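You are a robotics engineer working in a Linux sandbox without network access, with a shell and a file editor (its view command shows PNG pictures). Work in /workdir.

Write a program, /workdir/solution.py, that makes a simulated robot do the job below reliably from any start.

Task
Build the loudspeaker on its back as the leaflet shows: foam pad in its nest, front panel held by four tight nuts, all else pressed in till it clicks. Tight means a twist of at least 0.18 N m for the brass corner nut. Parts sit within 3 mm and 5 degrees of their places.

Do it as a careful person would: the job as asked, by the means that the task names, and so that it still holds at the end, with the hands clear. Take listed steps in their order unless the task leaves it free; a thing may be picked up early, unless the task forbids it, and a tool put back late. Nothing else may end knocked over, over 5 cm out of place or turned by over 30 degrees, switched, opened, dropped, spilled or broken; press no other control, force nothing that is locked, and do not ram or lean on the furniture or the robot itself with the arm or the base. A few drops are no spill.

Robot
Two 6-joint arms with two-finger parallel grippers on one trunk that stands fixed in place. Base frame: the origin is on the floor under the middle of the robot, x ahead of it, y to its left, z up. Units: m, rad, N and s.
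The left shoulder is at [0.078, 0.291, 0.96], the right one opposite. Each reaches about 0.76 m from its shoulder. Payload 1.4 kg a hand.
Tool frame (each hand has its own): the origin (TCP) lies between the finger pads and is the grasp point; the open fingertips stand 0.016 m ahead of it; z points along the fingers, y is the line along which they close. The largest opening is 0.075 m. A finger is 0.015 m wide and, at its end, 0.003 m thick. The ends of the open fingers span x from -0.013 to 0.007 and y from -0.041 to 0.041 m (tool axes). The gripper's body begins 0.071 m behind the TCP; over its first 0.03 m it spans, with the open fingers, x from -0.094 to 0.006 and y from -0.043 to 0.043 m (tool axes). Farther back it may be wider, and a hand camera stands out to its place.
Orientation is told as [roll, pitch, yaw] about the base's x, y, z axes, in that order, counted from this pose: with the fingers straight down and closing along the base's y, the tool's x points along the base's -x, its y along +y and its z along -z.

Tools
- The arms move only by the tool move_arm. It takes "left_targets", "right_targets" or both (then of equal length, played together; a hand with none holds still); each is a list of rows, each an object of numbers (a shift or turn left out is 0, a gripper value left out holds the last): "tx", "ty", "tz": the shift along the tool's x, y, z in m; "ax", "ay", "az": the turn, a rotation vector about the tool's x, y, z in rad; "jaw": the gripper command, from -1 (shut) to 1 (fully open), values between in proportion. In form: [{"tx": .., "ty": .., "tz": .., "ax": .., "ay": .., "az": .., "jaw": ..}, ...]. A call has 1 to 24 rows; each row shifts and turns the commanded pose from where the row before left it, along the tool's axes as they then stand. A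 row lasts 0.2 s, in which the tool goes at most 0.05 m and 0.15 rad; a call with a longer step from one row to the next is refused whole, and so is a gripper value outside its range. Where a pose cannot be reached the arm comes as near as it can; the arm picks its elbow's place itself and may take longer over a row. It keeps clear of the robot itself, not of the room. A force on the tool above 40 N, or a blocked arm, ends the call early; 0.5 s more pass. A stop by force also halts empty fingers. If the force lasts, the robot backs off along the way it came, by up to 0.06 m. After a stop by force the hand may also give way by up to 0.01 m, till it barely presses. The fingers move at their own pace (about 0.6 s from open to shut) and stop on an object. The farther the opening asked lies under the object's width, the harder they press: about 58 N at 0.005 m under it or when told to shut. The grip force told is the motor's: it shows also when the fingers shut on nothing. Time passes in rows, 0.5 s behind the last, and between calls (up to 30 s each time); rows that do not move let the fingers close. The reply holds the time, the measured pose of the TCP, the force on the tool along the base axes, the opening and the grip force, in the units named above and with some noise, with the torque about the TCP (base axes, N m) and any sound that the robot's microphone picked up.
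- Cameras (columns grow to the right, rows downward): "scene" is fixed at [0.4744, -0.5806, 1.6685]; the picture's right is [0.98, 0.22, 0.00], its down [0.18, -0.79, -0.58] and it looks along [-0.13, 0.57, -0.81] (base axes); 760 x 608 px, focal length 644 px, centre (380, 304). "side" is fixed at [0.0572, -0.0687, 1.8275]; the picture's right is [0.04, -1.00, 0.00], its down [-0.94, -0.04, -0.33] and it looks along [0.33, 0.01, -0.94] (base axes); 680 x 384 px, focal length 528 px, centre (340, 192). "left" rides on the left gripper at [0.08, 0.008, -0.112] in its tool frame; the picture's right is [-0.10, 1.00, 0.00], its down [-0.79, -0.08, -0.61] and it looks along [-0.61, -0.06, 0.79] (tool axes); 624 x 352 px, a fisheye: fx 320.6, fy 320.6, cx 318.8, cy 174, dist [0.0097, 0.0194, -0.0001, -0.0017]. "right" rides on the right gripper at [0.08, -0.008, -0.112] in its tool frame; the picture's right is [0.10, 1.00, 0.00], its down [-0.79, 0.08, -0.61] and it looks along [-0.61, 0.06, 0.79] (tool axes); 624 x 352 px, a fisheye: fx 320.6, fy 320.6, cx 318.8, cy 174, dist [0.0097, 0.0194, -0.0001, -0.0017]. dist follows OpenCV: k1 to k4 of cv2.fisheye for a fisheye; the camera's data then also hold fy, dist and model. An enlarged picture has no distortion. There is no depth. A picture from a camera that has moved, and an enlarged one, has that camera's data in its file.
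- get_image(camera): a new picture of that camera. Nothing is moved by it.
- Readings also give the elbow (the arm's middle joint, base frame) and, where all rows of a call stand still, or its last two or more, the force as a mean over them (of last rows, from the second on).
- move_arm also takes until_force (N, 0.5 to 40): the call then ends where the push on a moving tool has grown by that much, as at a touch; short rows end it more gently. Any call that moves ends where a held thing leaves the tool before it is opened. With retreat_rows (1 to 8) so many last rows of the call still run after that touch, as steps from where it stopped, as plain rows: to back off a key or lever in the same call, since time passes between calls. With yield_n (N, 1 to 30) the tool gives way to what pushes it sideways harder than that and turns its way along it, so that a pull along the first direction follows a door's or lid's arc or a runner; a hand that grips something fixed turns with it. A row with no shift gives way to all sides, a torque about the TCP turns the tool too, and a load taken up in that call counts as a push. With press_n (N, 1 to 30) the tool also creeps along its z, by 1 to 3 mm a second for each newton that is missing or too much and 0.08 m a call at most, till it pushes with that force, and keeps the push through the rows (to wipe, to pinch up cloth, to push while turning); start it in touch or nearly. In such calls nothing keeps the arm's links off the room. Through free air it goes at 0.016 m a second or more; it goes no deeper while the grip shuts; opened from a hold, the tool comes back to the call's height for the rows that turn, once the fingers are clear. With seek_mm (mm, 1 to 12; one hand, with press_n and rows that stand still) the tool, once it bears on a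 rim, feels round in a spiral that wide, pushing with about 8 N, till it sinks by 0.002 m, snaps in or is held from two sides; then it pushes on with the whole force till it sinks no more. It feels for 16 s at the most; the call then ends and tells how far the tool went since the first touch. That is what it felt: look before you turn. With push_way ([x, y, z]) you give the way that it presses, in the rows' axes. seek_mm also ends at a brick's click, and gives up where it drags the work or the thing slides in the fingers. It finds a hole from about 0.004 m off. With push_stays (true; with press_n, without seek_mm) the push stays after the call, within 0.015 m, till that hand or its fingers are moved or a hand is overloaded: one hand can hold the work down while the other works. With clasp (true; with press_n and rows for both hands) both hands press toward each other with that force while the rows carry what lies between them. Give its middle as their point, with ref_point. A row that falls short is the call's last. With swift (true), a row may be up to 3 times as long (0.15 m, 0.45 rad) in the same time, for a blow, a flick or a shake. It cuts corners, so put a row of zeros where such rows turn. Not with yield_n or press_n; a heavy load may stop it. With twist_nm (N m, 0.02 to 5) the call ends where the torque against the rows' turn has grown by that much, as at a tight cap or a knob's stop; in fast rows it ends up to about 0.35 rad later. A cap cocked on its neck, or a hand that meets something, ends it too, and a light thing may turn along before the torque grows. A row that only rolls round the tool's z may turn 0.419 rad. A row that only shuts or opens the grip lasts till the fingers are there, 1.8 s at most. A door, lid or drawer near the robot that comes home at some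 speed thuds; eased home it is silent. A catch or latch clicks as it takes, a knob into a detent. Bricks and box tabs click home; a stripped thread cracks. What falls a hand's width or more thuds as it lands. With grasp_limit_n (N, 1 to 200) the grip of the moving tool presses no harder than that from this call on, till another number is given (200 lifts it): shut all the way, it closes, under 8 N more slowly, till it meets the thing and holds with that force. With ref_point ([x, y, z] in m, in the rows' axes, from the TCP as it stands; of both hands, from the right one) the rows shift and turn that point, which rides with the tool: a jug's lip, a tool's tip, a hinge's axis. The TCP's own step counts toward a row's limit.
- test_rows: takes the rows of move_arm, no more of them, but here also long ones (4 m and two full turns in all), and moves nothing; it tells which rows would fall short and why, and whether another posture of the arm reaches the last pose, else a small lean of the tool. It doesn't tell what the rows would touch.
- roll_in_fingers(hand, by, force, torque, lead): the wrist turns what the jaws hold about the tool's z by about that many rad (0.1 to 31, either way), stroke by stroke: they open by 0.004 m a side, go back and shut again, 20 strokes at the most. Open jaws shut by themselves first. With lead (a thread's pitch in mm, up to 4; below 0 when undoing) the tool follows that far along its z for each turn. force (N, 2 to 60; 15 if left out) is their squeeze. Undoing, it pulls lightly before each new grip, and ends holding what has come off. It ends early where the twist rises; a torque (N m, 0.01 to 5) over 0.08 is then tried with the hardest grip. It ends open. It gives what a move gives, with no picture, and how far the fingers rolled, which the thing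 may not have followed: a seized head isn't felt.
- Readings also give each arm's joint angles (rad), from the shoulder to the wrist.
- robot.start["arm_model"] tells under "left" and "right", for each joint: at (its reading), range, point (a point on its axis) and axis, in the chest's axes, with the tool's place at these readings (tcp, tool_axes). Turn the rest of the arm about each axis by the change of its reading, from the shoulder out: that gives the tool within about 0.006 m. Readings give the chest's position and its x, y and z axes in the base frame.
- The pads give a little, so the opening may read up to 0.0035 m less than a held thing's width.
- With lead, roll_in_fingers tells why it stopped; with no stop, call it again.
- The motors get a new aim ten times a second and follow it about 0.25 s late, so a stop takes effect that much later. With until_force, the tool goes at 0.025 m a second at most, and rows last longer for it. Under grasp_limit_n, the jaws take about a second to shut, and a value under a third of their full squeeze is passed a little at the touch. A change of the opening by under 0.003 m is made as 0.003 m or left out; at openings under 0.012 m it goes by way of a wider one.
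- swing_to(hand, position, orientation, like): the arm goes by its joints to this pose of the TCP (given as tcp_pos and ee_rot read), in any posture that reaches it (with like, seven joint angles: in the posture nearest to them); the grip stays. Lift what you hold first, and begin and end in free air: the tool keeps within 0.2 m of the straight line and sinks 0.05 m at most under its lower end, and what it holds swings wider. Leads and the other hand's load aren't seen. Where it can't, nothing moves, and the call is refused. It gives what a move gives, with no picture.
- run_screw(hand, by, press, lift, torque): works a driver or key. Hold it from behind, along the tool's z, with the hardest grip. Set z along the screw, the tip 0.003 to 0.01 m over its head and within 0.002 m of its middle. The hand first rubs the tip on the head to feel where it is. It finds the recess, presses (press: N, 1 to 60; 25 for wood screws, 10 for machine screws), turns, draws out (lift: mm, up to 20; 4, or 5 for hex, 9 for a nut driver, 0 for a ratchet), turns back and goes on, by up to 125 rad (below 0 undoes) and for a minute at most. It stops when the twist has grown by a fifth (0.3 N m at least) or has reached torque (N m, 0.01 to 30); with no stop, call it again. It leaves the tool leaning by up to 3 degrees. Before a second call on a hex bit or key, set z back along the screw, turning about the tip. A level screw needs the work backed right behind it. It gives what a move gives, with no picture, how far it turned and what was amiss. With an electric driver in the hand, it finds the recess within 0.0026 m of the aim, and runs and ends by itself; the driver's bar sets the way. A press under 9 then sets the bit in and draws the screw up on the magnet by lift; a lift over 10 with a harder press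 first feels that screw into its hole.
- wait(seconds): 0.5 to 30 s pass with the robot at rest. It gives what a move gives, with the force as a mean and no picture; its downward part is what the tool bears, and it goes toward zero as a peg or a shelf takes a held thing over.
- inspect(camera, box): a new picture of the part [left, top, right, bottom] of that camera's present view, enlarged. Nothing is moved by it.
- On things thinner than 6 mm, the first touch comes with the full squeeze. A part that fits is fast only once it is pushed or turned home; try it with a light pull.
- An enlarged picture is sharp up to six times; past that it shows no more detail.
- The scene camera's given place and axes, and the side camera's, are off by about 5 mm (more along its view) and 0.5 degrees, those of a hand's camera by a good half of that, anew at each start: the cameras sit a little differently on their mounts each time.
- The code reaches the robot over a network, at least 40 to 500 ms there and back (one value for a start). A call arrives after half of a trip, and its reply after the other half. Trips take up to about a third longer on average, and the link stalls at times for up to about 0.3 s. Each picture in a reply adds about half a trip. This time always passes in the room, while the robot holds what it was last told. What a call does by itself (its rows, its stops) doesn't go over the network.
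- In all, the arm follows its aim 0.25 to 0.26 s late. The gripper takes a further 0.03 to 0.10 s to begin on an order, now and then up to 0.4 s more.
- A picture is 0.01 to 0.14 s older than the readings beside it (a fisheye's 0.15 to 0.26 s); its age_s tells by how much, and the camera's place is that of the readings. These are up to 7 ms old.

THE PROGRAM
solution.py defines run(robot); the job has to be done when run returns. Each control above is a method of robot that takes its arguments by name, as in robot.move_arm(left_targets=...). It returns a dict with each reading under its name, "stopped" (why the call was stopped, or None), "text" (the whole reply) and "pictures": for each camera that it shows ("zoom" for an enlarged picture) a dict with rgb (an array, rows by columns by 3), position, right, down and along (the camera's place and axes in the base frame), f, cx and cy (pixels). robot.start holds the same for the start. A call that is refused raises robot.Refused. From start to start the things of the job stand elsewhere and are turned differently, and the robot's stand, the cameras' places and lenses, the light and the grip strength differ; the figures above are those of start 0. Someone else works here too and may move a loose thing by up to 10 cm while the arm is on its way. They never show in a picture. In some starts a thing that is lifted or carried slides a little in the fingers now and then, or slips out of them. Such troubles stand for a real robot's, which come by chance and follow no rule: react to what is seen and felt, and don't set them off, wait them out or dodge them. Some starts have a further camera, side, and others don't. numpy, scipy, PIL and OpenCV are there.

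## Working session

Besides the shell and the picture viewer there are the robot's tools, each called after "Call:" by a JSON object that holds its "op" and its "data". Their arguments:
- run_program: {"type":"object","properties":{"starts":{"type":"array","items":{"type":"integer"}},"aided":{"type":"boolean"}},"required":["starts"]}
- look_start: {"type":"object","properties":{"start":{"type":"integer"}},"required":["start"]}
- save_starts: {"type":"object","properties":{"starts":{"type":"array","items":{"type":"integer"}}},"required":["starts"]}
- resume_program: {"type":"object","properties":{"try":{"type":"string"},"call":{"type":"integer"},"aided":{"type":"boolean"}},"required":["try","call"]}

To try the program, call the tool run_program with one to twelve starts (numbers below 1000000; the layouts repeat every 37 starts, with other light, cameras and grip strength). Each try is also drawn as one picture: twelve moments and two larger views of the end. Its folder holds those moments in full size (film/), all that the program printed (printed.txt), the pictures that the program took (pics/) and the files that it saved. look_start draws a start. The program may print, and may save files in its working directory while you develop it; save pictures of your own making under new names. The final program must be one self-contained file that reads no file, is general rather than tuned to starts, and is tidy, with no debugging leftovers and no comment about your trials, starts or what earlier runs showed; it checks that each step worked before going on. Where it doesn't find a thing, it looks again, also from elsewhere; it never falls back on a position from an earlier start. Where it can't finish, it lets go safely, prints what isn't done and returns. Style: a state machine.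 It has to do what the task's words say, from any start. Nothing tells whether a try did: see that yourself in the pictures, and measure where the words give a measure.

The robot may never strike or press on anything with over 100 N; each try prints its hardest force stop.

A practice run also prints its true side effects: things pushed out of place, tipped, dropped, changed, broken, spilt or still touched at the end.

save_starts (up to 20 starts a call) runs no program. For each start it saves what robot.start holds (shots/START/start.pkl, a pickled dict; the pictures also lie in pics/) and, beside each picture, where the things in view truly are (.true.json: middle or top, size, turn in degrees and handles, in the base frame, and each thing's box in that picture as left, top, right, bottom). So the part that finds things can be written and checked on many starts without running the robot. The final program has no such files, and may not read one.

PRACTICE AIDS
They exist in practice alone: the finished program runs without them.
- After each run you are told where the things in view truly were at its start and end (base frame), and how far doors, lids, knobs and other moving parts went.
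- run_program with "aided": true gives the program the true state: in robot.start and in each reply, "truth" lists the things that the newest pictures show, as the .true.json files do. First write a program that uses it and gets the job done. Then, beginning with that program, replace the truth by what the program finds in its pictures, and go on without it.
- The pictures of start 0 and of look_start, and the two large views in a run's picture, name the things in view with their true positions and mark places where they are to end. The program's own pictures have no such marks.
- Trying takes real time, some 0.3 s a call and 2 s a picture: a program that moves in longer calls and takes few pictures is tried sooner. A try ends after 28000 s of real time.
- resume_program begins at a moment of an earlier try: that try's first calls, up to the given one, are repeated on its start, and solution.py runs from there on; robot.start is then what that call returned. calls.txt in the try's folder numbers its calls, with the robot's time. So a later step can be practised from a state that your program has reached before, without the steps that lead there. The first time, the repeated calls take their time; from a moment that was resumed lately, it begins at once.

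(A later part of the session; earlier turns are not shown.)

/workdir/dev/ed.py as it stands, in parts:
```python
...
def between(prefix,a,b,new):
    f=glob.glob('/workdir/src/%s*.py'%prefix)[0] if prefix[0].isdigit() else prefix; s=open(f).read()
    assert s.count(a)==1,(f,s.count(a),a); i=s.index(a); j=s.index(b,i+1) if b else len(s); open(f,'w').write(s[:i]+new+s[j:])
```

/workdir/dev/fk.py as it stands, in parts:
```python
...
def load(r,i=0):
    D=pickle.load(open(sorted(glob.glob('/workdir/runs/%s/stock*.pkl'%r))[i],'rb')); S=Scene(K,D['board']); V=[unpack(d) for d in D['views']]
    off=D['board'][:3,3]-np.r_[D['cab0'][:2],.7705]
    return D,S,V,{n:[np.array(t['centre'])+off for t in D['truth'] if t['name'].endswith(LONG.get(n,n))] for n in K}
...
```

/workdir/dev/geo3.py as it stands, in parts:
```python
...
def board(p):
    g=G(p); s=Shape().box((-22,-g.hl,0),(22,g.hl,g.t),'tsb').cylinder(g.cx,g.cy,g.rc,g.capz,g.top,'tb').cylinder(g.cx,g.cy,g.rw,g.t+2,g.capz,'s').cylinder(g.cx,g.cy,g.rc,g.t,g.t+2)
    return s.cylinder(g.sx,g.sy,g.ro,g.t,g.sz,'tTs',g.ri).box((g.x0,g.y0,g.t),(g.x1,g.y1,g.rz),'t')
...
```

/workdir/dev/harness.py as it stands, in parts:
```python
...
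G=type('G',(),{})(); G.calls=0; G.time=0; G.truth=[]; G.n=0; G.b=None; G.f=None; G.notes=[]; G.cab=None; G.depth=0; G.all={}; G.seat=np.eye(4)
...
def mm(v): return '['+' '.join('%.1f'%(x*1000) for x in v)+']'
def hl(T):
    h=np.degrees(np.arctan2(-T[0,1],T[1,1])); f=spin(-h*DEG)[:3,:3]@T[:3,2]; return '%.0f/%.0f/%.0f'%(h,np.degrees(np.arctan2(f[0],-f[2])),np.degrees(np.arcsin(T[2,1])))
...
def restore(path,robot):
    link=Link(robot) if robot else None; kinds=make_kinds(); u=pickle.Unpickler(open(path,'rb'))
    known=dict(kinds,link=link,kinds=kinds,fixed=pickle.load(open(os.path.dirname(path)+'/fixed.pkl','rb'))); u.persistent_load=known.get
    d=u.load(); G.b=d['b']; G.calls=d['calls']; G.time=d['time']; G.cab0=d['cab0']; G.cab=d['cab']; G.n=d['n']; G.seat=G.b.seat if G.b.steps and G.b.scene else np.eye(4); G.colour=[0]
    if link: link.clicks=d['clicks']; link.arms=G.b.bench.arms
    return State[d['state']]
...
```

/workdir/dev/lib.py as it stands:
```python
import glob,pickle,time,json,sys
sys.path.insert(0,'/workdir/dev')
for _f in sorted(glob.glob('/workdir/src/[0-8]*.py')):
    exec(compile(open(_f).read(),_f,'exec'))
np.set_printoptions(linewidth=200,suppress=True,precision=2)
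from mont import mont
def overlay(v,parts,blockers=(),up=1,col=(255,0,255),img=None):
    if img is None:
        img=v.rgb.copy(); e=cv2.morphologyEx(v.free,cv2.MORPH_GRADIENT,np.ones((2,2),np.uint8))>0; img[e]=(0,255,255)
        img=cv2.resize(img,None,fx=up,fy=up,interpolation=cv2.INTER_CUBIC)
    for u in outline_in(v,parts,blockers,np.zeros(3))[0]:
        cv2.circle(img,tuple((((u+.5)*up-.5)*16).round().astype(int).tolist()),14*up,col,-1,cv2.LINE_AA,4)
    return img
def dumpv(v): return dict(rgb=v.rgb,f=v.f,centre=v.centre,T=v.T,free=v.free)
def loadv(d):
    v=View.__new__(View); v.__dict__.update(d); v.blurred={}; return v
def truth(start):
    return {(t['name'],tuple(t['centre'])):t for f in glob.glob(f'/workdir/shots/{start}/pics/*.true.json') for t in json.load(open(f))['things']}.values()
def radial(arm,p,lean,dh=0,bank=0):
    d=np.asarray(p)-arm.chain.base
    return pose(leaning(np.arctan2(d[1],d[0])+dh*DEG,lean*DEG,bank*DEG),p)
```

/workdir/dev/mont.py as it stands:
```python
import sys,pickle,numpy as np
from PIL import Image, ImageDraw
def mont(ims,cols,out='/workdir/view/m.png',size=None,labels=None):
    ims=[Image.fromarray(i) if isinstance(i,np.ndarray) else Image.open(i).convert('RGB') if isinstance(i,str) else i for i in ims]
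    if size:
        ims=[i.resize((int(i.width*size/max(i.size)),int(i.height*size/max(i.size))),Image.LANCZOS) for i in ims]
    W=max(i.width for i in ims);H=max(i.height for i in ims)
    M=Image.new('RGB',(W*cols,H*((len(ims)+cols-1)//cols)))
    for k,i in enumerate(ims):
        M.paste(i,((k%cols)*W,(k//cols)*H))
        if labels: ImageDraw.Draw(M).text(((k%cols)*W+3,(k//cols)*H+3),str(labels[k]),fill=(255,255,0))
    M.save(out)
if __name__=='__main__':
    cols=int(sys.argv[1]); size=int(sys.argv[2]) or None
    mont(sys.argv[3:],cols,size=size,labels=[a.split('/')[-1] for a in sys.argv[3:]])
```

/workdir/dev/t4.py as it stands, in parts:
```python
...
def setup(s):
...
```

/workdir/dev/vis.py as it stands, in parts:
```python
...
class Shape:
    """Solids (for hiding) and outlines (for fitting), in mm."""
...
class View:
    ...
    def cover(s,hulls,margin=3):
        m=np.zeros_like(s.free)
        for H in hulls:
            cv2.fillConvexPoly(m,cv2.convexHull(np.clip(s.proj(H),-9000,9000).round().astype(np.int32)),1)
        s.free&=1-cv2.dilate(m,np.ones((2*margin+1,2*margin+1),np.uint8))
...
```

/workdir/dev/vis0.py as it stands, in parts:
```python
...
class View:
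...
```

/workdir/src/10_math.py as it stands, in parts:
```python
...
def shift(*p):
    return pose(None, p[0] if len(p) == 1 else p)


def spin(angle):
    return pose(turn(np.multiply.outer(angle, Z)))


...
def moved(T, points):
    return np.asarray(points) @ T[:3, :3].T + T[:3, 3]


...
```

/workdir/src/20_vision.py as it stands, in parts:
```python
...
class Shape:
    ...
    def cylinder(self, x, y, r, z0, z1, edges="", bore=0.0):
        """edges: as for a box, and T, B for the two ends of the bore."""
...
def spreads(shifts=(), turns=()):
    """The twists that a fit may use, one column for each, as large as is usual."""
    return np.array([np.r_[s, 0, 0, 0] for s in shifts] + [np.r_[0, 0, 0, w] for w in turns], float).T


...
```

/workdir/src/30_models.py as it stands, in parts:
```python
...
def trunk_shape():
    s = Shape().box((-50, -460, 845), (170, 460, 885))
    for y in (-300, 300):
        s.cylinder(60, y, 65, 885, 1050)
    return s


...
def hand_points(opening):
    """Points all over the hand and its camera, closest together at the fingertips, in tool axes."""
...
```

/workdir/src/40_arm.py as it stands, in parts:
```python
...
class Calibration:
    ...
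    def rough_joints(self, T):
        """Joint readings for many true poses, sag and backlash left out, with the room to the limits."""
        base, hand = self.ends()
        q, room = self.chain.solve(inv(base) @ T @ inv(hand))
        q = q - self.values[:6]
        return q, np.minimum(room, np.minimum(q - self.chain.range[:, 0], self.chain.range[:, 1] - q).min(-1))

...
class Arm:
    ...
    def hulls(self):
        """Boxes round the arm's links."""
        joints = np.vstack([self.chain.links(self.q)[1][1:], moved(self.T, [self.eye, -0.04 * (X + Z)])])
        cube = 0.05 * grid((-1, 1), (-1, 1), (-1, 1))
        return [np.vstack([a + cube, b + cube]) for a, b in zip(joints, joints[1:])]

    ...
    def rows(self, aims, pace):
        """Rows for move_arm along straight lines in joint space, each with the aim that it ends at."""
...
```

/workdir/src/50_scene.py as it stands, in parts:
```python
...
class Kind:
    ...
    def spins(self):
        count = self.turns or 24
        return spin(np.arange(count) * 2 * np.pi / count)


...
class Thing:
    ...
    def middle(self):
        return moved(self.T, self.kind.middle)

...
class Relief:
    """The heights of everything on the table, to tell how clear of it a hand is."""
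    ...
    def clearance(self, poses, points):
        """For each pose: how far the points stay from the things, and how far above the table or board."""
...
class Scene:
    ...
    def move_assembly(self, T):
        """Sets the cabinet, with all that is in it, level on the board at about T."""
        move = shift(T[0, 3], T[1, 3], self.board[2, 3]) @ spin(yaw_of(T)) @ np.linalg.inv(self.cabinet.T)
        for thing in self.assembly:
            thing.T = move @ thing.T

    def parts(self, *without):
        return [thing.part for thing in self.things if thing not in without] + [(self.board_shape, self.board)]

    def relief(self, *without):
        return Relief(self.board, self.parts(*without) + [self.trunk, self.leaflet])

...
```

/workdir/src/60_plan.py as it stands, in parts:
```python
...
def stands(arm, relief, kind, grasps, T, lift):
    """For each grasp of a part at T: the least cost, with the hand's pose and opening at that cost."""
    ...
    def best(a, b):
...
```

```bash
cd /workdir/dev && export OMP_NUM_THREADS=1 OPENBLAS_NUM_THREADS=1 && cat ed.py; python3 - <<'E'
from lib import *
for s in range(20):
    tr=list(truth(s)); c=np.array([t for t in tr if 'cabinet' in t['name']][0]['centre'])
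    print(s,c[:2],*['%s(%.0f,%.0f y%.0f t%.0f)'%(t['name'].split()[-1][:3] if 'cross' not in t['name'] else 'xo',*(np.array(t['centre'])-c)[:2]*1000,t['yaw'],t['tilt']) for t in tr if any(k in t['name'] for k in('capac','crossover','tube','tweet'))])
E
sed -n 1,134p ../src/10_math.py | grep -n "def \|^class\|^[A-Z]"
```

```text
import glob
def sub(prefix,old,new):
    f=glob.glob('/workdir/src/%s*.py'%prefix)[0] if prefix[0].isdigit() else prefix; s=open(f).read()
    assert s.count(old)==1,(f,s.count(old),old[:60]); open(f,'w').write(s.replace(old,new))
def between(prefix,a,b,new):
    f=glob.glob('/workdir/src/%s*.py'%prefix)[0] if prefix[0].isdigit() else prefix; s=open(f).read()
    assert s.count(a)==1,(f,s.count(a),a); i=s.index(a); j=s.index(b,i+1) if b else len(s); open(f,'w').write(s[:i]+new+s[j:])
0 [0.48 0.04] xo(-139,345 y-90 t0) cap(-150,267 y12 t90) twe(-101,-363 y-124 t0) tub(-52,-250 y-145 t84) tub(-45,-91 y86 t84)
1 [ 0.48 -0.01] xo(-140,339 y135 t0) cap(-144,22 y-28 t90) twe(-67,-131 y-5 t0) tub(-36,-318 y-126 t86) tub(-63,-224 y163 t86)
2 [0.48 0.04] xo(-148,331 y123 t0) cap(-26,372 y-21 t90) twe(-65,-155 y-163 t0) tub(-78,-373 y-10 t91) tub(-24,-368 y-117 t83)
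3 [ 0.38 -0.01] xo(-25,371 y-125 t0) cap(-141,196 y-96 t90) twe(-38,-106 y138 t0) tub(-56,-353 y28 t84) tub(-80,-224 y166 t84)
4 [0.33 0.04] xo(-101,385 y121 t0) cap(-137,77 y63 t90) twe(-43,-331 y172 t0) tub(-14,-150 y-93 t84) tub(-79,-104 y174 t84)
5 [0.43 0.04] xo(-87,371 y-143 t0) cap(-100,303 y-39 t90) twe(-56,-321 y49 t0) tub(-40,-107 y124 t84) tub(-139,-365 y-63 t84)
6 [ 0.48 -0.01] xo(-119,324 y-87 t0) cap(183,365 y-31 t90) twe(-47,-175 y-113 t0) tub(-147,80 y83 t84) tub(-38,-359 y-64 t84)
7 [ 0.43 -0.11] xo(-118,372 y139 t0) cap(-29,327 y168 t90) twe(-28,-140 y-90 t0) tub(88,-374 y-19 t84) tub(-31,-355 y3 t84)
8 [0.43 0.09] xo(-122,334 y158 t0) cap(-28,365 y-73 t90) twe(35,-378 y11 t0) tub(-33,-337 y-91 t84) tub(-71,-169 y96 t84)
9 [0.48 0.04] xo(-148,361 y-125 t0) cap(-51,368 y-42 t90) twe(-110,-349 y125 t0) tub(-72,-188 y-117 t84) tub(104,-367 y-3 t84)
10 [ 0.48 -0.06] xo(-140,357 y78 t0) cap(-148,267 y-33 t90) twe(-146,51 y-91 t0) tub(-28,-215 y-90 t0) tub(19,-392 y-78 t106)
11 [0.53 0.04] xo(-147,381 y92 t0) cap(-150,101 y-79 t90) twe(-55,-115 y-70 t0) tub(-143,-364 y-162 t86) tub(-78,-208 y-156 t85)
12 [0.53 0.04] xo(-82,378 y114 t0) cap(-30,369 y-19 t90) twe(-57,-109 y-67 t0) tub(-27,-315 y-3 t84) tub(-42,-415 y-172 t86)
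13 [ 0.43 -0.01] xo(-149,337 y135 t0) cap(62,374 y177 t90) twe(-144,-392 y-27 t42) tub(82,-393 y-90 t106) tub(-8,-410 y-129 t86)
14 [0.38 0.04] xo(-143,379 y-98 t21) cap(-144,201 y-52 t90) twe(-100,-401 y105 t0) tub(-8,-440 y92 t86) tub(-39,-189 y-90 t86)
15 [ 0.38 -0.01] xo(-155,360 y21 t23) cap(-40,293 y-154 t90) twe(-28,-140 y-90 t0) tub(-48,-300 y-143 t86) tub(-73,-387 y-69 t110)
16 [0.43 0.04] xo(-34,368 y-6 t0) cap(76,375 y36 t90) twe(-65,-306 y-141 t0) tub(-70,-168 y-71 t86) tub(-131,-359 y125 t86)
17 [ 0.48 -0.01] xo(-35,373 y74 t0) cap(-140,244 y-38 t90) twe(-63,-123 y-53 t0) tub(-137,-340 y-137 t84) tub(-42,-315 y41 t84)
18 [ 0.43 -0.01] xo(-135,357 y85 t0) cap(-70,323 y-76 t90) twe(-28,-140 y-90 t0) tub(5,-364 y88 t84) tub(53,-376 y-171 t84)
19 [ 0.38 -0.11] xo(-73,372 y-161 t0) cap(30,373 y-112 t90) twe(-34,-362 y2 t0) tub(53,-401 y-46 t69) tub(-13,-300 y-71 t86)
14:MM = 1e-3
15:DEG = np.pi / 180
16:X, Y, Z = np.eye(3)
17:FINGERS_DOWN = np.diag([-1.0, 1.0, -1.0])
18:RNG = np.random.default_rng(0)
21:class Trouble(Exception):
25:class Lost(Trouble):
29:class NoWay(Trouble):
33:class Stopped(Trouble):
37:class OutOfReach(Stopped):
43:def turn(vector):
51:def rotvec(R):
55:def pose(R=None, p=(0, 0, 0)):
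63:def shift(*p):
67:def spin(angle):
71:def inv(T):
76:def moved(T, points):
80:def unit(v):
85:def wrap(angle):
89:def around(count):
95:def grid(xs, ys, zs=(0,)):
99:def yaw_of(T):
103:def heading_of(T, near):
108:def tilt_of(T):
112:def swing(a, b):
118:def blend(A, B, parts):
125:def gap(A, B):
130:def leaning(heading, lean, bank=0.0):
```

```bash
cd /workdir/dev && export OMP_NUM_THREADS=1 OPENBLAS_NUM_THREADS=1 && cp -r ../src ../src_043 && python3 - <<'E'
from ed import *
between('30','def trunk_shape','def cabinet_shape','''def trunk_shape():
    s = Shape().box((-90, -430, 800), (165, 430, 860), "tb")
    for y in (-300, 300):
        s.cylinder(60, y, 58, 860, 1050)
    return s


''')
E
cat > t13.py <<'E'
from t4 import *
def feasible(S,arms,t):
    r=S.relief()
    return min(stands(a,r,t.kind,t.kind.grasps,t.T,PICK_LIFT)[0].min() for a in arms)
if __name__=='__main__':
  for s in range(20):
    arms,S,W=setup(s); out=[]
    for x,y in ((.326,.044),(.326,-.056),(.376,.094),(.376,-.056),(.526,.094),(.526,-.106)):
        M=shift(x,y,.7705)@inv(S.board)
        for t in S.things: t.T=M@t.T
        S.board=M@S.board; S.leaflet=(S.leaflet[0],S.board); S.trunk=(S.trunk[0],shift(.003,0,0))
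        bad=['%s(%.0f,%.0f)'%(t.kind.name[:3],*(t.middle-S.board[:3,3])[:2]*1000) for t in S.things if t.kind.name in('crossover','capacitor','tube','tweeter') and not np.isfinite(feasible(S,arms,t))]
        if bad: out.append('%d/%d: %s'%(x*1000,y*1000,' '.join(bad)))
    print(s,*out,flush=True)
E
time python3 t13.py
```

```text
0
1 326/44: cap(-144,22) 326/-56: cap(-144,22) 376/94: cap(-144,22) 376/-56: cap(-144,22)
2
3 326/44: cap(-141,196)
4 326/44: cap(-137,77) 326/-56: cap(-137,77)
5 326/44: tub(-139,-365)
6 326/44: tub(-147,80) 326/-56: tub(-147,80) 526/94: cap(183,365)
7
8
9
10 326/44: twe(-146,51) 326/-56: twe(-146,51)
11 326/44: cap(-150,101) 326/-56: cap(-150,101)
12
13 326/44: twe(-144,-392) 326/-56: twe(-144,-392)
14 326/44: cap(-144,201) 326/-56: cap(-144,201)
15 326/44: cro(-155,360) 326/-56: cro(-155,360)
16
17 326/44: cap(-140,244) 326/-56: cap(-140,244)
18
19
real	0m49.138s
user	0m43.911s
sys	0m5.215s
```

```bash
cd /workdir/dev && export OMP_NUM_THREADS=1 OPENBLAS_NUM_THREADS=1 && cat > t9.py <<'E'
from harness import *
restore(sys.argv[1],None)
b=G.b; S=b.scene; th=b.thing; kind=th.kind
S.trunk=(trunk_shape(),S.board@inv(shift(G.cab0[0],G.cab0[1],.7705)))
print(kind.name,mm(moved(inv(S.board),th.middle)),th.T[:3,2])
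for slide in ((0,0),(.03,0),(0,-.03)):
  S.move_assembly(shift(*slide,0)@S.board); relief=S.relief(); print('slide',slide)
  for arm in b.bench.arms:
    poses=(th.T@kind.spins()[None]@kind.grasps.G[:,None]).reshape(-1,4,4)
    width=np.repeat(kind.grasps.width,len(kind.spins()))
    for w in np.unique(width):
        ok=(poses[:,2,2]<-.45)&(np.abs(poses[:,2,1])<.55)&(width==w)
        room=np.minimum(*(arm.calibration.rough_joints(shift(0,0,up)@poses)[1] for up in (0,PICK_LIFT)))
        ok2=ok&(room>.04)
        if not ok2.any(): continue
        P=poses[ok2]; pts=hand_points(w+.011)
        res={}
        for nm,r in dict(all=relief,own=Relief(S.board,[th.part]),trunk=Relief(S.board,[S.trunk]),rest=Relief(S.board,S.parts(th))).items():
            c,a=r.clearance(P,pts); res[nm]=c
        for i in np.argsort(-np.minimum(res['all'],a))[:3]: print('    ',arm.side,w,hl(P[i]),*['%s %.1f'%(k,v[i]*1000) for k,v in res.items()],'room %.2f'%room[ok2][i], 'above %.1f'%(a[i]*1000))
    c=stands(arm,relief,kind,kind.grasps,th.T,PICK_LIFT)[0]; print('  finite',np.isfinite(c).sum(),c.min())
E
python3 t9.py ../runs/043_start4/ck0094.pkl; python3 t9.py ../runs/043_start15/ck0056.pkl | head -8
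```

```text
capacitor [-132.7 88.9 12.2] [-0.19 -0.93 -0.31]
slide (0, 0)
     left 0.016 83/-12/15 all 1.6 own 2.5 trunk 4.5 rest 1.6 room 0.11 above 2.0
     left 0.016 83/-7/15 all 0.5 own 2.5 trunk 4.5 rest 0.5 room 0.10 above 5.7
     left 0.016 83/-7/15 all 0.5 own 2.5 trunk 4.5 rest 0.5 room 0.08 above 3.8
     left 0.032 -12/15/18 all -39.6 own 0.5 trunk -38.6 rest -39.6 room 0.44 above -0.1
     left 0.032 -12/15/18 all -45.9 own -18.4 trunk -44.8 rest -45.9 room 0.45 above -6.4
     left 0.032 -12/-1/18 all -49.1 own 0.5 trunk 0.5 rest -49.1 room 0.41 above 0.9
  finite 0 inf
     right 0.016 83/4/15 all -1.9 own 2.5 trunk 4.5 rest -1.9 room 0.07 above 5.7
     right 0.016 83/4/15 all -4.0 own 2.5 trunk 4.5 rest -4.0 room 0.08 above 3.6
     right 0.016 83/4/15 all -4.2 own 2.5 trunk 4.5 rest -4.2 room 0.09 above 5.4
     right 0.032 168/32/-18 all -38.0 own 0.5 trunk -38.0 rest -36.8 room 0.19 above -1.0
     right 0.032 -12/15/18 all -39.6 own 0.5 trunk -38.6 rest -39.6 room 0.31 above -0.1
     right 0.032 168/32/-18 all -44.3 own -21.4 trunk -44.3 rest -43.2 room 0.19 above -7.3
  finite 0 inf
slide (0.03, 0)
     left 0.016 83/-12/15 all 1.6 own 2.5 trunk 4.5 rest 1.6 room 0.11 above 2.0
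     left 0.016 83/-7/15 all 0.5 own 2.5 trunk 4.5 rest 0.5 room 0.08 above 3.8
     left 0.016 83/-7/15 all 0.5 own 2.5 trunk 4.5 rest 0.5 room 0.06 above 2.3
     left 0.032 -12/-1/18 all -31.0 own 0.5 trunk 0.5 rest -31.0 room 0.41 above 0.9
     left 0.032 -12/-1/18 all -31.1 own 0.5 trunk 4.5 rest -31.1 room 0.40 above 0.8
     left 0.032 -12/-1/18 all -32.9 own 0.5 trunk 2.5 rest -32.9 room 0.41 above -1.0
  finite 0 inf
     right 0.016 83/4/15 all -1.9 own 2.5 trunk 4.5 rest -1.9 room 0.07 above 5.7
     right 0.016 83/4/15 all -4.0 own 2.5 trunk 4.5 rest -4.0 room 0.08 above 3.6
     right 0.016 83/4/15 all -4.2 own 2.5 trunk 4.5 rest -4.2 room 0.09 above 5.4
     right 0.032 168/32/-18 all -27.6 own 0.5 trunk -27.6 rest -18.9 room 0.18 above -3.9
     right 0.032 168/32/-18 all -27.7 own 0.5 trunk -27.7 rest -19.1 room 0.19 above -4.1
     right 0.032 -12/-1/18 all -31.0 own 0.5 trunk 0.5 rest -31.0 room 0.30 above 0.9
  finite 0 inf
slide (0, -0.03)
     left 0.016 -97/27/-15 all 2.5 own 2.5 trunk 7.5 rest 2.5 room 0.48 above 4.3
     left 0.016 83/-7/15 all 2.5 own 2.5 trunk 4.5 rest 4.2 room 0.06 above 2.3
     left 0.016 83/-12/15 all 1.6 own 2.5 trunk 4.5 rest 1.6 room 0.11 above 2.0
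     left 0.032 -12/15/18 all -45.9 own -18.4 trunk -44.8 rest -45.9 room 0.45 above -6.4
     left 0.032 -12/15/18 all -48.5 own 0.5 trunk -38.6 rest -48.5 room 0.44 above -0.1
     left 0.032 -12/15/18 all -50.2 own 0.5 trunk -50.2 rest -37.0 room 0.45 above -2.7
  finite 2 5.7139434967804466
     right 0.016 83/9/15 all 2.5 own 2.5 trunk 2.5 rest 2.5 room 0.14 above 4.5
     right 0.016 83/-1/15 all 2.5 own 2.5 trunk 2.5 rest 4.5 room 0.06 above 2.5
     right 0.016 83/14/15 all 2.5 own 2.5 trunk 2.5 rest 4.5 room 0.19 above 3.1
     right 0.032 168/32/-18 all -39.7 own 0.5 trunk -38.0 rest -39.7 room 0.19 above -1.0
     right 0.032 168/32/-18 all -43.4 own 0.5 trunk -27.7 rest -43.4 room 0.19 above -4.1
     right 0.032 -12/15/18 all -45.9 own -18.4 trunk -44.8 rest -45.9 room 0.31 above -6.4
  finite 12 6.213223867281573
crossover [-155.5 360.8 13.0] [-0.39 -0.    0.92]
slide (0, 0)
     left 0.028 -1/-12/0 all 4.5 own 4.5 trunk 7.5 rest 18.5 room 0.48 above 16.7
     left 0.028 -1/-12/0 all 4.5 own 4.5 trunk 12.5 rest 18.5 room 0.48 above 18.0
     left 0.028 -10/-12/4 all 4.5 own 4.5 trunk 7.5 rest 18.5 room 0.49 above 15.1
  finite 49 0.7751175061439226
     right 0.028 121/45/-20 all -36.9 own -14.6 trunk -36.9 rest 5.1 room 0.06 above 10.4
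     right 0.028 121/45/-20 all -38.4 own -18.4 trunk -38.4 rest 1.8 room 0.06 above 7.1
```

```bash
cd /workdir/dev && export OMP_NUM_THREADS=1 OPENBLAS_NUM_THREADS=1 && cat > t14.py <<'E'
from t4 import *
import lib
def feasible(S,arms,t,yaws=(0,),spare=.011):
    r=S.relief(); lib.SPARE_OPENINGS=(.022,.015,spare); best=(np.inf,'-')
    for a in arms:
        for y in yaws:
            T=shift(t.middle)@spin(y*DEG)@shift(-t.middle)@t.T
            c,P,o=stands(a,r,t.kind,t.kind.grasps,T,PICK_LIFT)
            if c.min()<best[0]: best=c.min(),'%.0f:%s%s'%(c.min(),a.side[0],hl(P[c.argmin()]))
    return best[1]
for s,n,x,y in ((1,'cap',.326,.044),(1,'cap',.376,.094),(1,'cap',.376,-.056),(3,'cap',.326,.044),(4,'cap',.326,.044),(4,'cap',.326,-.056),(5,'tub',.326,.044),(6,'tub',.326,.044),(10,'twe',.326,.044),(11,'cap',.326,.044),(13,'twe',.326,.044),(14,'cap',.326,.044),(15,'cro',.326,.044),(17,'cap',.326,.044)):
    arms,S,W=setup(s)
    M=shift(x,y,.7705)@inv(S.board)
    for t in S.things: t.T=M@t.T
    S.board=M@S.board; S.leaflet=(S.leaflet[0],S.board)
    t=min((t for t in S.things if t.kind.name[:3]==n),key=lambda t:t.middle[0])
    out=[feasible(S,arms,t),'spare',feasible(S,arms,t,spare=.007),'y12',feasible(S,arms,t,(12,-12)),'y24',feasible(S,arms,t,(24,-24))]
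    if abs(t.middle[1]-y)<.13:
        S.move_assembly(shift(.03,0,0)@S.board); out+=['| slid',feasible(S,arms,t),feasible(S,arms,t,(12,-12)),feasible(S,arms,t,(24,-24))]
    print(s,n,x,y,(t.middle*1000).round()[:2],*out,flush=True)
E
time python3 t14.py
```

```text
1 cap 0.326 0.044 [182.  66.] - spare - y12 - y24 - | slid - - -
1 cap 0.376 0.094 [232. 116.] - spare - y12 - y24 - | slid 7:r152/15/0 2:r74/15/-0 1:l-94/15/0
1 cap 0.376 -0.056 [232. -34.] - spare - y12 - y24 - | slid 7:r152/15/0 2:r74/15/-0 1:l-94/15/0
3 cap 0.326 0.044 [185. 240.] 9:l-6/-15/-0 spare 9:l-6/-15/-0 y12 9:l6/-15/-0 y24 -
4 cap 0.326 0.044 [189. 121.] - spare - y12 - y24 - | slid - 3:l51/-20/0 -
4 cap 0.326 -0.056 [189.  21.] - spare - y12 - y24 - | slid - 3:l51/-20/0 -
5 tub 0.326 0.044 [ 187. -321.] 4:r-63/-44/0 spare 6:r27/-30/-6 y12 2:r-51/-29/0 y24 2:r-39/-14/0
6 tub 0.326 0.044 [179. 124.] - spare - y12 - y24 - | slid - - -
10 twe 0.326 0.044 [180.  95.] - spare - y12 - y24 - | slid 9:l-1/5/0 - -
11 cap 0.326 0.044 [176. 145.] - spare - y12 - y24 - | slid - - -
13 twe 0.326 0.044 [ 182. -348.] - spare - y12 - y24 -
14 cap 0.326 0.044 [182. 245.] - spare - y12 - y24 -
15 cro 0.326 0.044 [171. 404.] - spare - y12 - y24 -
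17 cap 0.326 0.044 [186. 288.] - spare - y12 - y24 -
real	0m18.817s
user	0m17.551s
sys	0m1.264s
```

```bash
cd /workdir && sed -n 25,82p runs/043_start4/log.txt | cut -c1-150 | grep -v "rub\|push"; python3 dev/mont.py 3 480 $(ls runs/043_start4/my*capacitor.jpg | head -6)
```

```text
   search ring 25 0.51[80.7 -300.2 3.8] 0.34[139.0 -241.4 16.6] 0.29[120.9 -95.0 24.2] 0.16[168.4 -180.8 25.5]
   search foam 25 0.74[75.7 325.3 12.9] 0.59[60.6 340.7 13.0] 0.47[90.8 340.9 12.9] 0.19[37.2 -6.3 22.5]
   search crossover 25 0.40[-101.2 385.0 13.4]
   search tweeter 25 0.65[-42.3 -332.0 14.8] 0.34[-81.2 -110.9 19.4] 0.33[-14.5 -150.2 11.3]
   search tube 25 0.71[-13.6 -150.6 12.9] 0.67[-79.9 -104.2 13.5] 0.42[-190.6 -501.0 3.4] 0.28[-52.5 -106.9 13.6] 0.16[157.6 79.0 18.9]
   search capacitor 25 0.50[-137.0 77.0 7.8] 0.20[38.3 -32.1 18.2]
   search nut 25 0.70[-105.6 -130.0 5.1] 0.69[-104.5 -246.7 1.1] 0.68[-105.8 -187.3 2.0] 0.62[-104.2 -305.3 2.3] 0.40[65.9 27.9 21.4] 0.26[140.2 59.1 
   stock cpu 53
LOOK crossover c52 t80 u57 r325
   see crossover l -30/-10/-0 0.52 moved [0.5 -0.2 1.7] 1.7deg tilt 0 err [1.8 0.7 -0.6] y121 t0 #1
PLAN crossover c54 t116 u58 r346
   plan crossover left 8.5 final 51/-5/-0 -160/-5/0 G [-2.9 15.0 32.8] open [39.0 39.0]
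PICK crossover c54 t116 u59 r347
   see crossover l 51/-5/-0 0.66 moved [0.0 -1.4 -0.0] 0.2deg tilt 0 err [1.8 2.1 -0.5] y121 t0 #2
   trim 51/-5/0 [0.2 0.5 0.3] -> [0.2 0.5 0.3] 0 calls
   jaw 0 -> 27.6
   see crossover l 51/-5/0 0.67 moved [0.0 0.1 0.2] 0.5deg tilt 0 err [2.0 1.9 -0.7] y121 t0 #3
INSERT crossover c63 t133 u59 r364
   held 0.83 [-0.1 0.1 0.8 -0.0 -6.9 -2.3] w 27.6 err [-0.3 -0.1 1.0] y-90 t1 #4
   cabinet 0.65/262 [0.2 0.1 -0.0] [2.4 -5.4 -1.2] total [0.3 0.2 -1.2] true [0.0 0.0 -1570.8] #5
   held 0.77 [-0.0 0.2 -0.2 -1.0 -3.0 -3.3] w 27.6 err [0.4 0.5 1.7] y-90 t1 #6
   cabinet 0.64/243 [-0.4 -0.8 0.1] [3.0 -4.6 -0.7] total [-0.1 -0.6 -1.9] true [0.0 0.0 -1570.8] #7
   trim -160/-5/1 [1.8 0.8 5.7] -> [2.1 -1.4 5.9] 4 calls
   lower [-0.0 0.7 4.8]
   in [-1.4 -1.6 1.4]
   in [0.1 -0.1 0.7]
      ! 85 heard: snap
   jaw 39 -> 38.5
CHECK crossover c89 t177 u59 r450
LOOK capacitor c89 t177 u59 r450
   silver 0.00
   see capacitor l -150/8/0 0.65 moved [1.8 -0.9 0.1] 0.4deg tilt 90 err [0.6 1.6 0.6] y-7 t90 #8
   silver 1.00
   see capacitor l -105/35/0 0.57 moved [2.5 12.8 4.3] 18.5deg tilt 108 err [-1.8 -11.2 -3.7] y-7 t90 #9
PLAN capacitor c94 t185 u60 r457
   plan failed no way to take the capacitor to its place
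LOOK capacitor c94 t185 u65 r463
   silver 0.00
   see capacitor l -135/8/0 0.55 moved [0.5 -9.5 3.5] 12.4deg tilt 96 err [-2.3 -1.6 -7.2] y-7 t90 #10
PLAN capacitor c96 t193 u65 r469
   plan failed no way to take the capacitor to its place
LOOK capacitor c96 t193 u71 r474
   silver 0.00
   see capacitor l -135/8/-0 0.59 moved [-0.5 -0.9 0.0] 0.1deg tilt 96 err [-1.8 -0.7 -7.2] y-7 t90 #11
PLAN capacitor c98 t201 u71 r480
   plan failed no way to take the capacitor to its place
LOOK capacitor c98 t201 u77 r485
   silver 0.00
   see capacitor l -135/8/-0 0.57 moved [-1.2 -2.1 -7.8] 5.8deg tilt 90 err [-0.6 1.3 0.6] y-7 t90 #12
PLAN capacitor c100 t209 u77 r491
   plan failed no way to take the capacitor to its place
```

View /workdir/view/m.png

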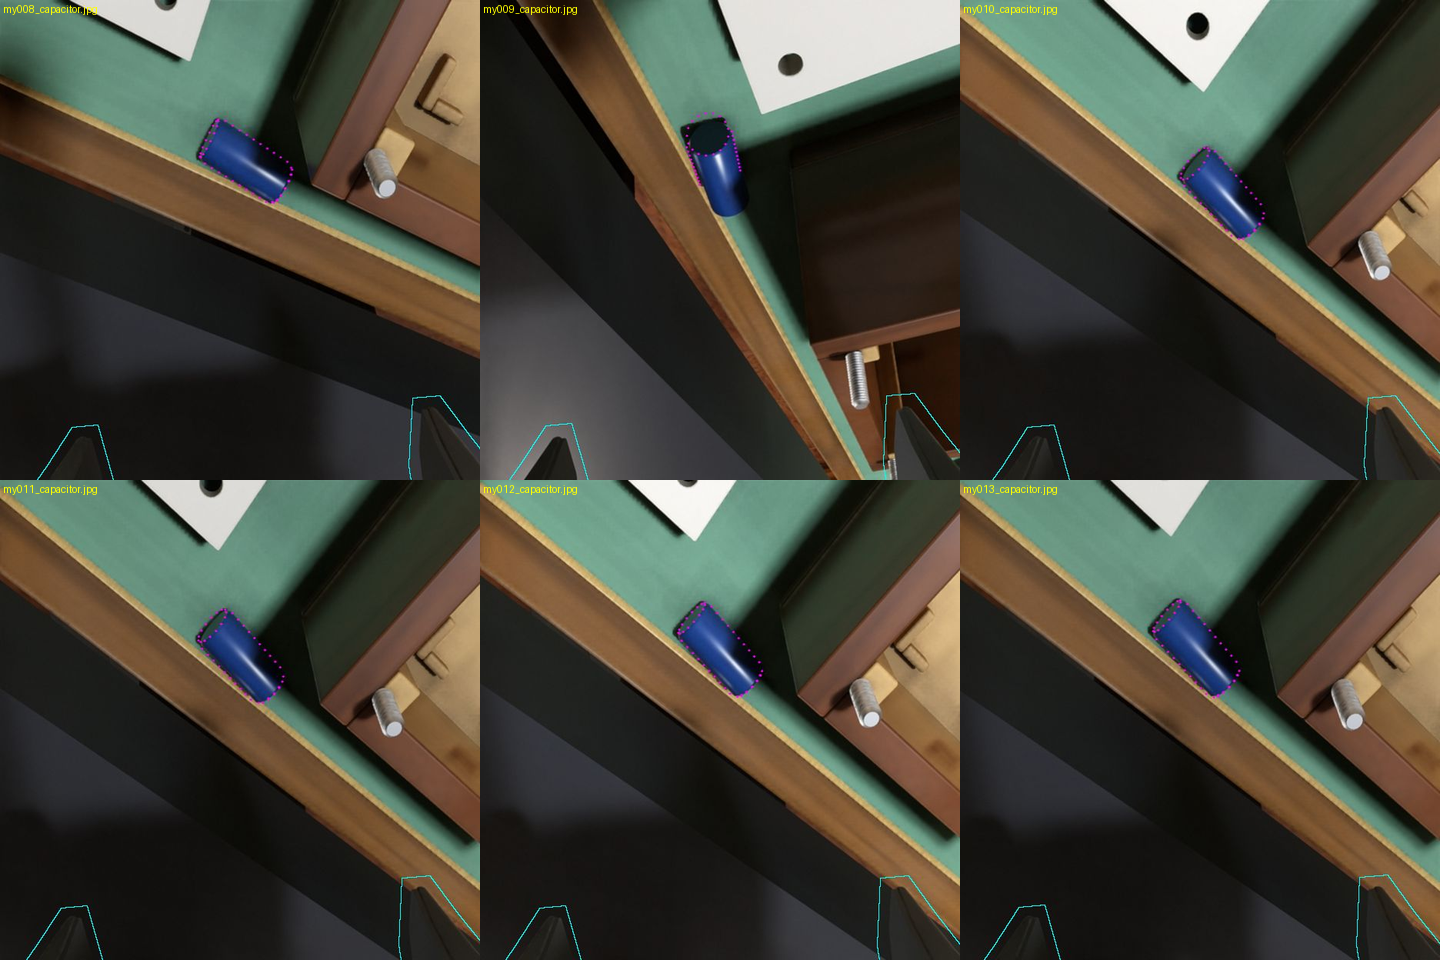

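```bash
cd /workdir/dev && export OMP_NUM_THREADS=1 OPENBLAS_NUM_THREADS=1 && cat > t15.py <<'E'
from harness import *
import lib
restore(sys.argv[1],None)
b=G.b; S=b.scene; t=b.thing; kind=t.kind; arms=b.bench.arms
print(kind.name,mm(moved(inv(S.board),t.middle)),t.T[:3,2])
def feasible(S,arms,t,yaws=(0,),spare=.011):
    r=S.relief(); lib.SPARE_OPENINGS=(.022,spare); best=(np.inf,'-')
    for a in arms:
        for y in yaws:
            T=shift(t.middle)@spin(y*DEG)@shift(-t.middle)@t.T
            c,P,o=stands(a,r,t.kind,t.kind.grasps,T,PICK_LIFT)
            if c.min()<best[0]: best=c.min(),'%.0f:%s%s(%d)'%(c.min(),a.side[0],hl(P[c.argmin()]),np.isfinite(c).sum())
    return best[1]
for dx in (0,.004):
  S.trunk=(trunk_shape(),shift(dx,0,0)@S.board@inv(shift(G.cab0[0],G.cab0[1],.7705)))
  for slide in ((0,0),(.032,0),(0,-.03),(.03,-.03)):
    S.move_assembly(shift(*slide,0)@S.board)
    print(dx,slide,*[feasible(S,arms,t,(y,)) for y in (-24,-16,-8,0,8,16,24)])
E
python3 t15.py ../runs/043_start4/ck0100.pkl
```

```text
capacitor [-134.0 76.4 7.9] [-0.13 -0.99 -0.  ]
0 (0, 0) - - - - - - -
0 (0.032, 0) - - - - - - -
0 (0, -0.03) - - - - - - -
0 (0.03, -0.03) - - - - - - -
0.004 (0, 0) - - - - - - -
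0.004 (0.032, 0) - - - - - - -
0.004 (0, -0.03) - - - - - - -
0.004 (0.03, -0.03) - - - - - - -
```

```bash
cd /workdir/dev && export OMP_NUM_THREADS=1 OPENBLAS_NUM_THREADS=1 && cat > t16.py <<'E'
from harness import *
restore(sys.argv[1],None)
b=G.b; S=b.scene; th=b.thing; kind=th.kind
S.trunk=(trunk_shape(),S.board@inv(shift(G.cab0[0],G.cab0[1],.7705)))
for slide in ((0,0),(.032,0),(0,-.03)):
  S.move_assembly(shift(*slide,0)@S.board); relief=S.relief(); print('slide',slide)
  R=dict(all=relief,own=Relief(S.board,[th.part]),trunk=Relief(S.board,[S.trunk]),cab=Relief(S.board,[S.cabinet.part]),pan=Relief(S.board,[S.panel.part]))
  for yaw in (-32,-24,-12,0,12,24):
    T=shift(th.middle)@spin(yaw*DEG)@shift(-th.middle)@th.T; rows=[]
    for arm in b.bench.arms:
        sp=spin(np.arange(48)*7.5*DEG)
        poses=(T@sp[None]@kind.grasps.G[:,None]).reshape(-1,4,4)
        width=np.repeat(kind.grasps.width,len(sp)); w=.016
        ok=(poses[:,2,2]<-.45)&(np.abs(poses[:,2,1])<.55)&(width==w)
        P=poses[ok]
        room=np.minimum(*(arm.calibration.rough_joints(shift(0,0,up)@P)[1] for up in (0,PICK_LIFT)))
        P=P[room>.04]; room=room[room>.04]; pts=hand_points(w+.011)
        res={}
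        for nm,r in R.items():
            c,a=r.clearance(P,pts); res[nm]=c
        for i in np.argsort(-np.minimum(res['all'],a))[:1]: rows.append((min(res['all'][i],a[i]),' '.join([arm.side,hl(P[i]),*['%s %.1f'%(k,v[i]*1000) for k,v in res.items()],'room %.2f'%room[i], 'above %.1f'%(a[i]*1000),'n %d'%((res['all']>.0018)&(a>.0015)).sum()])))
    print('  ',yaw,max(rows)[1])
E
python3 t16.py ../runs/043_start4/ck0100.pkl
```

```text
slide (0, 0)
   -32 left 50/-25/0 all -7.8 own -7.8 trunk 12.5 cab 0.5 pan -1.4 room 0.48 above 0.3 n 0
   -24 left 58/-20/8 all -3.7 own -2.4 trunk 7.5 cab -3.7 pan -0.2 room 0.48 above -1.1 n 0
   -12 left 70/-10/8 all -1.5 own 2.5 trunk 0.5 cab -1.5 pan 1.8 room 0.30 above 0.3 n 0
   0 left 82/-10/15 all -0.5 own 2.5 trunk 4.5 cab 0.5 pan -0.5 room 0.11 above -0.7 n 0
   12 right 94/5/15 all -3.8 own 2.5 trunk 0.5 cab -3.8 pan 0.5 room 0.10 above -0.6 n 0
   24 right 106/11/23 all -11.4 own -11.4 trunk 2.5 cab -11.0 pan 4.5 room 0.08 above -2.8 n 0
slide (0.032, 0)
   -32 right 50/0/8 all -3.6 own -3.3 trunk 0.5 cab -3.6 pan 10.6 room 0.15 above -0.1 n 0
   -24 left -122/40/-8 all 0.5 own 0.5 trunk 2.5 cab 1.5 pan 12.5 room 0.48 above -0.4 n 0
   -12 left 70/-20/8 all 0.5 own 2.5 trunk 0.5 cab 0.5 pan 1.8 room 0.37 above 0.9 n 0
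   0 left 82/-10/15 all -0.5 own 2.5 trunk 4.5 cab 2.5 pan -0.5 room 0.11 above -0.7 n 0
   12 right 94/5/15 all 0.5 own 2.5 trunk 0.5 cab 0.5 pan 0.5 room 0.10 above -0.6 n 0
   24 right 106/5/23 all -2.2 own 0.5 trunk 0.5 cab -2.2 pan 2.8 room 0.04 above -2.9 n 0
slide (0, -0.03)
   -32 left -130/45/-8 all -2.1 own -2.1 trunk 6.7 cab 2.6 pan 4.5 room 0.29 above -0.5 n 0
   -24 left 58/-20/8 all 0.5 own 0.5 trunk 0.5 cab 7.5 pan 7.4 room 0.48 above 0.9 n 0
   -12 left 70/-15/8 all 0.5 own 2.5 trunk 0.5 cab 18.5 pan 1.1 room 0.34 above 1.1 n 0
   0 right 82/0/15 all 2.5 own 2.5 trunk 4.5 cab 18.5 pan 2.5 room 0.07 above -0.2 n 0
   12 right 94/5/15 all 0.5 own 2.5 trunk 0.5 cab 18.5 pan 0.5 room 0.10 above -0.6 n 0
   24 right 106/16/15 all -0.5 own -0.5 trunk 0.5 cab 4.5 pan 7.5 room 0.18 above -1.3 n 0
```

```bash
cd /workdir/dev && export OMP_NUM_THREADS=1 OPENBLAS_NUM_THREADS=1 && cat > t17.py <<'E'
from harness import *
class Fake:
    def __init__(s,st): s.start=st; s.arms=[]
for d in sorted(glob.glob('../runs/04[13]_*')):
    cks=sorted(glob.glob(d+'/ck*.pkl')); s=int(d.split('start')[1])
    restore(cks[1],None); b=G.b; S=b.scene
    st=pickle.load(open(f'/workdir/shots/{s}/start.pkl','rb')); arms=[Arm(Fake(st),x) for x in('left','right')]
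    M=S.board@inv(shift(G.cab0[0],G.cab0[1],.7705))
    T0=shift(np.mean([a.calibration.values[24:27] for a in b.bench.arms],0))
    views=[]; sc=[]
    for nm in b.bench.fixed:
        v=View(st['pictures'][nm]); v.cover([h for a in arms for h in a.hulls()])
        f=fit([v],S.parts(),S.board[:3,3],spreads(np.eye(3)*.01,np.eye(3)*.01)); sc.append('%.2f'%f.score)
        if f.score>.5: v.T=inv(f.move)@v.T; views.append(v)
    p=np.array([[.165,y,.86] for y in(.3,-.3)])
    f=fit(views,[(trunk_shape(),T0)],p.mean(0),spreads(np.diag([.007,.005,.002]),[.008*Z]),S.parts())
    print(d[8:],sc,'before',mm((moved(T0,p)-moved(M,p))[:,0]),'after',*map(mm,moved(f.move@T0,p)-moved(M,p)),'%.2f/%d'%(f.score,f.count))
E
python3 t17.py
```

```text
041_start0 ['0.78', '0.77'] before [1.6 8.2] after [-2.4 1.9 -1.3] [-1.1 1.8 -1.3] 0.63/93
041_start1 ['0.77', '0.64'] before [5.8 11.3] after [8.2 -0.8 -3.9] [11.7 -0.8 -3.9] 0.49/128
041_start10 ['0.76', '0.67'] before [-6.7 -9.8] after [-1.7 -2.6 -2.0] [-1.8 -2.6 -2.0] 0.46/123
041_start11 ['0.78', '0.67'] before [-0.8 2.9] after [-1.3 2.9 -3.6] [0.0 2.9 -3.6] 0.55/217
041_start14 ['0.77', '0.57'] before [4.3 -0.5] after [2.8 -3.5 -1.3] [1.6 -3.5 -1.3] 0.54/193
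041_start16 ['0.80', '0.62'] before [1.2 5.2] after [2.6 -0.6 4.9] [3.3 -0.6 4.9] 0.53/209
041_start19 ['0.80', '0.53'] before [3.3 2.2] after [10.2 -1.5 -1.2] [10.6 -1.5 -1.2] 0.62/151
041_start3 ['0.75', '0.58'] before [-0.3 5.0] after [-3.0 -6.4 -2.6] [0.2 -6.4 -2.6] 0.47/155
041_start5 ['0.72', '0.70'] before [9.4 4.2] after [7.5 -2.7 1.5] [6.2 -2.7 1.5] 0.53/128
041_start7 ['0.78', '0.67'] before [1.0 6.2] after [-1.4 -6.4 -3.2] [-1.3 -6.4 -3.2] 0.65/115
043_start12 ['0.78', '0.73'] before [9.4 7.9] after [-0.6 2.5 -3.3] [-0.9 2.5 -3.3] 0.62/154
043_start13 ['0.77', '0.69'] before [8.8 11.5] after [0.2 -1.2 0.6] [-0.5 -1.2 0.6] 0.47/130
043_start15 ['0.78', '0.62'] before [5.0 9.9] after [-2.7 2.7 -4.6] [0.0 2.7 -4.6] 0.45/175
043_start17 ['0.77', '0.72'] before [9.3 6.5] after [-1.8 -4.4 -3.5] [-1.8 -4.4 -3.5] 0.61/138
043_start18 ['0.79', '0.74'] before [-10.6 -8.5] after [2.8 -1.9 1.5] [2.6 -1.9 1.5] 0.53/168
043_start4 ['0.66', '0.50'] before [6.3 3.2] after [10.8 2.6 -0.6] [8.0 2.6 -0.6] 0.49/60
043_start6 ['0.80', '0.70'] before [1.2 4.4] after [-1.1 -3.2 -1.7] [-1.4 -3.2 -1.7] 0.60/136
043_start7 ['0.80', '0.68'] before [2.0 7.1] after [-1.8 -4.3 -3.5] [-0.7 -4.3 -3.5] 0.64/115
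043_start8 ['0.80', '0.68'] before [3.1 1.4] after [-0.9 1.0 -0.4] [-2.4 1.0 -0.4] 0.51/126
043_start9 ['0.76', '0.76'] before [2.8 1.2] after [-1.3 2.7 -3.2] [-0.1 2.7 -3.2] 0.72/125
```

```bash
cd /workdir/dev && export OMP_NUM_THREADS=1 OPENBLAS_NUM_THREADS=1 && cat > t18.py <<'E'
from harness import *
def unp(d):
    v=View.__new__(View); v.rgb=cv2.imdecode(d['jpg'],1); v.free=cv2.imdecode(d['free'],0); v.f,v.centre,v.T=d['f'],d['centre'],d['T']; v.blurred={}; return v
for d in sorted(glob.glob('../runs/04[13]_*')):
    cks=sorted(glob.glob(d+'/ck*.pkl')); s=int(d.split('start')[1])
    restore(cks[1],None); b=G.b; S=b.scene
    views=[unp(v) for v in pickle.load(open(sorted(glob.glob(d+'/stock*.pkl'))[0],'rb'))['views']]
    views=[v for v in views if v.eye[2]<1.3]
    M=S.board@inv(shift(G.cab0[0],G.cab0[1],.7705))
    T0=shift(np.mean([a.calibration.values[24:27] for a in b.bench.arms],0))
    p=np.array([[.165,y,.86] for y in(.3,-.3)]); c=time.process_time()
    f=fit(views,[(trunk_shape(),T0)],p.mean(0),spreads(np.diag([.007,.003,.002]),[.006*Z]),S.parts())
    print(d[8:],G.cab0[0],'before',mm((moved(T0,p)-moved(M,p))[:,0]),'after',*map(mm,moved(f.move@T0,p)-moved(M,p)),'%.2f/%d'%(f.score,f.count),'%.1fs'%(time.process_time()-c))
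E
python3 t18.py
```

```text
041_start0 0.476 before [1.6 8.2] after [5.3 1.9 1.9] [8.1 1.8 1.9] 0.60/40 0.0s
041_start1 0.476 before [5.8 11.3] after [1.4 3.4 -0.7] [4.9 3.3 -0.7] 0.48/44 0.0s
041_start10 0.476 before [-6.7 -9.8] after [1.8 -0.4 -2.4] [-1.5 -0.4 -2.4] 0.49/21 0.0s
041_start11 0.526 before [-0.8 2.9] after [5.3 -0.6 -2.1] [6.8 -0.7 -2.1] 0.59/32 0.0s
041_start14 0.376 before [4.3 -0.5] after [-1.6 -1.7 -5.5] [-2.7 -1.7 -5.5] 0.54/112 0.1s
041_start16 0.426 before [1.2 5.2] after [4.8 -2.6 2.1] [8.2 -2.6 2.1] 0.66/47 0.0s
041_start19 0.376 before [3.3 2.2] after [-1.5 7.0 -1.6] [0.2 7.0 -1.6] 0.42/118 0.1s
041_start3 0.376 before [-0.3 5.0] after [-1.5 -1.8 -1.3] [2.8 -1.8 -1.3] 0.37/117 0.1s
041_start5 0.426 before [9.4 4.2] after [4.2 -6.9 1.1] [6.5 -6.9 1.1] 0.56/46 0.0s
041_start7 0.426 before [1.0 6.2] after [1.3 1.0 -0.7] [7.2 1.0 -0.7] 0.66/28 0.0s
043_start12 0.526 before [9.4 7.9] after [11.9 -0.5 -1.2] [10.8 -0.5 -1.2] 0.59/25 0.0s
043_start13 0.426 before [8.8 11.5] after [0.9 0.7 -2.6] [2.0 0.7 -2.6] 0.48/47 0.1s
043_start15 0.376 before [5.0 9.9] after [-1.4 0.7 -1.7] [3.5 0.7 -1.7] 0.36/117 0.1s
043_start17 0.476 before [9.3 6.5] after [-0.0 -0.4 -3.9] [-1.4 -0.4 -3.9] 0.49/42 0.0s
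043_start18 0.426 before [-10.6 -8.5] after [3.5 2.5 1.1] [2.7 2.5 1.1] 0.55/49 0.1s
043_start4 0.326 before [6.3 3.2] after [-1.7 2.9 -3.7] [-2.0 2.9 -3.7] 0.50/190 0.1s
043_start6 0.476 before [1.2 4.4] after [2.9 0.9 -1.3] [3.9 0.9 -1.3] 0.54/41 0.0s
043_start7 0.426 before [2.0 7.1] after [0.7 0.8 -1.6] [5.6 0.8 -1.6] 0.66/27 0.0s
043_start8 0.426 before [3.1 1.4] after [4.7 -0.9 0.3] [6.7 -0.9 0.3] 0.62/47 0.0s
043_start9 0.476 before [2.8 1.2] after [2.9 0.2 -0.8] [3.8 0.2 -0.8] 0.53/41 0.0s
```

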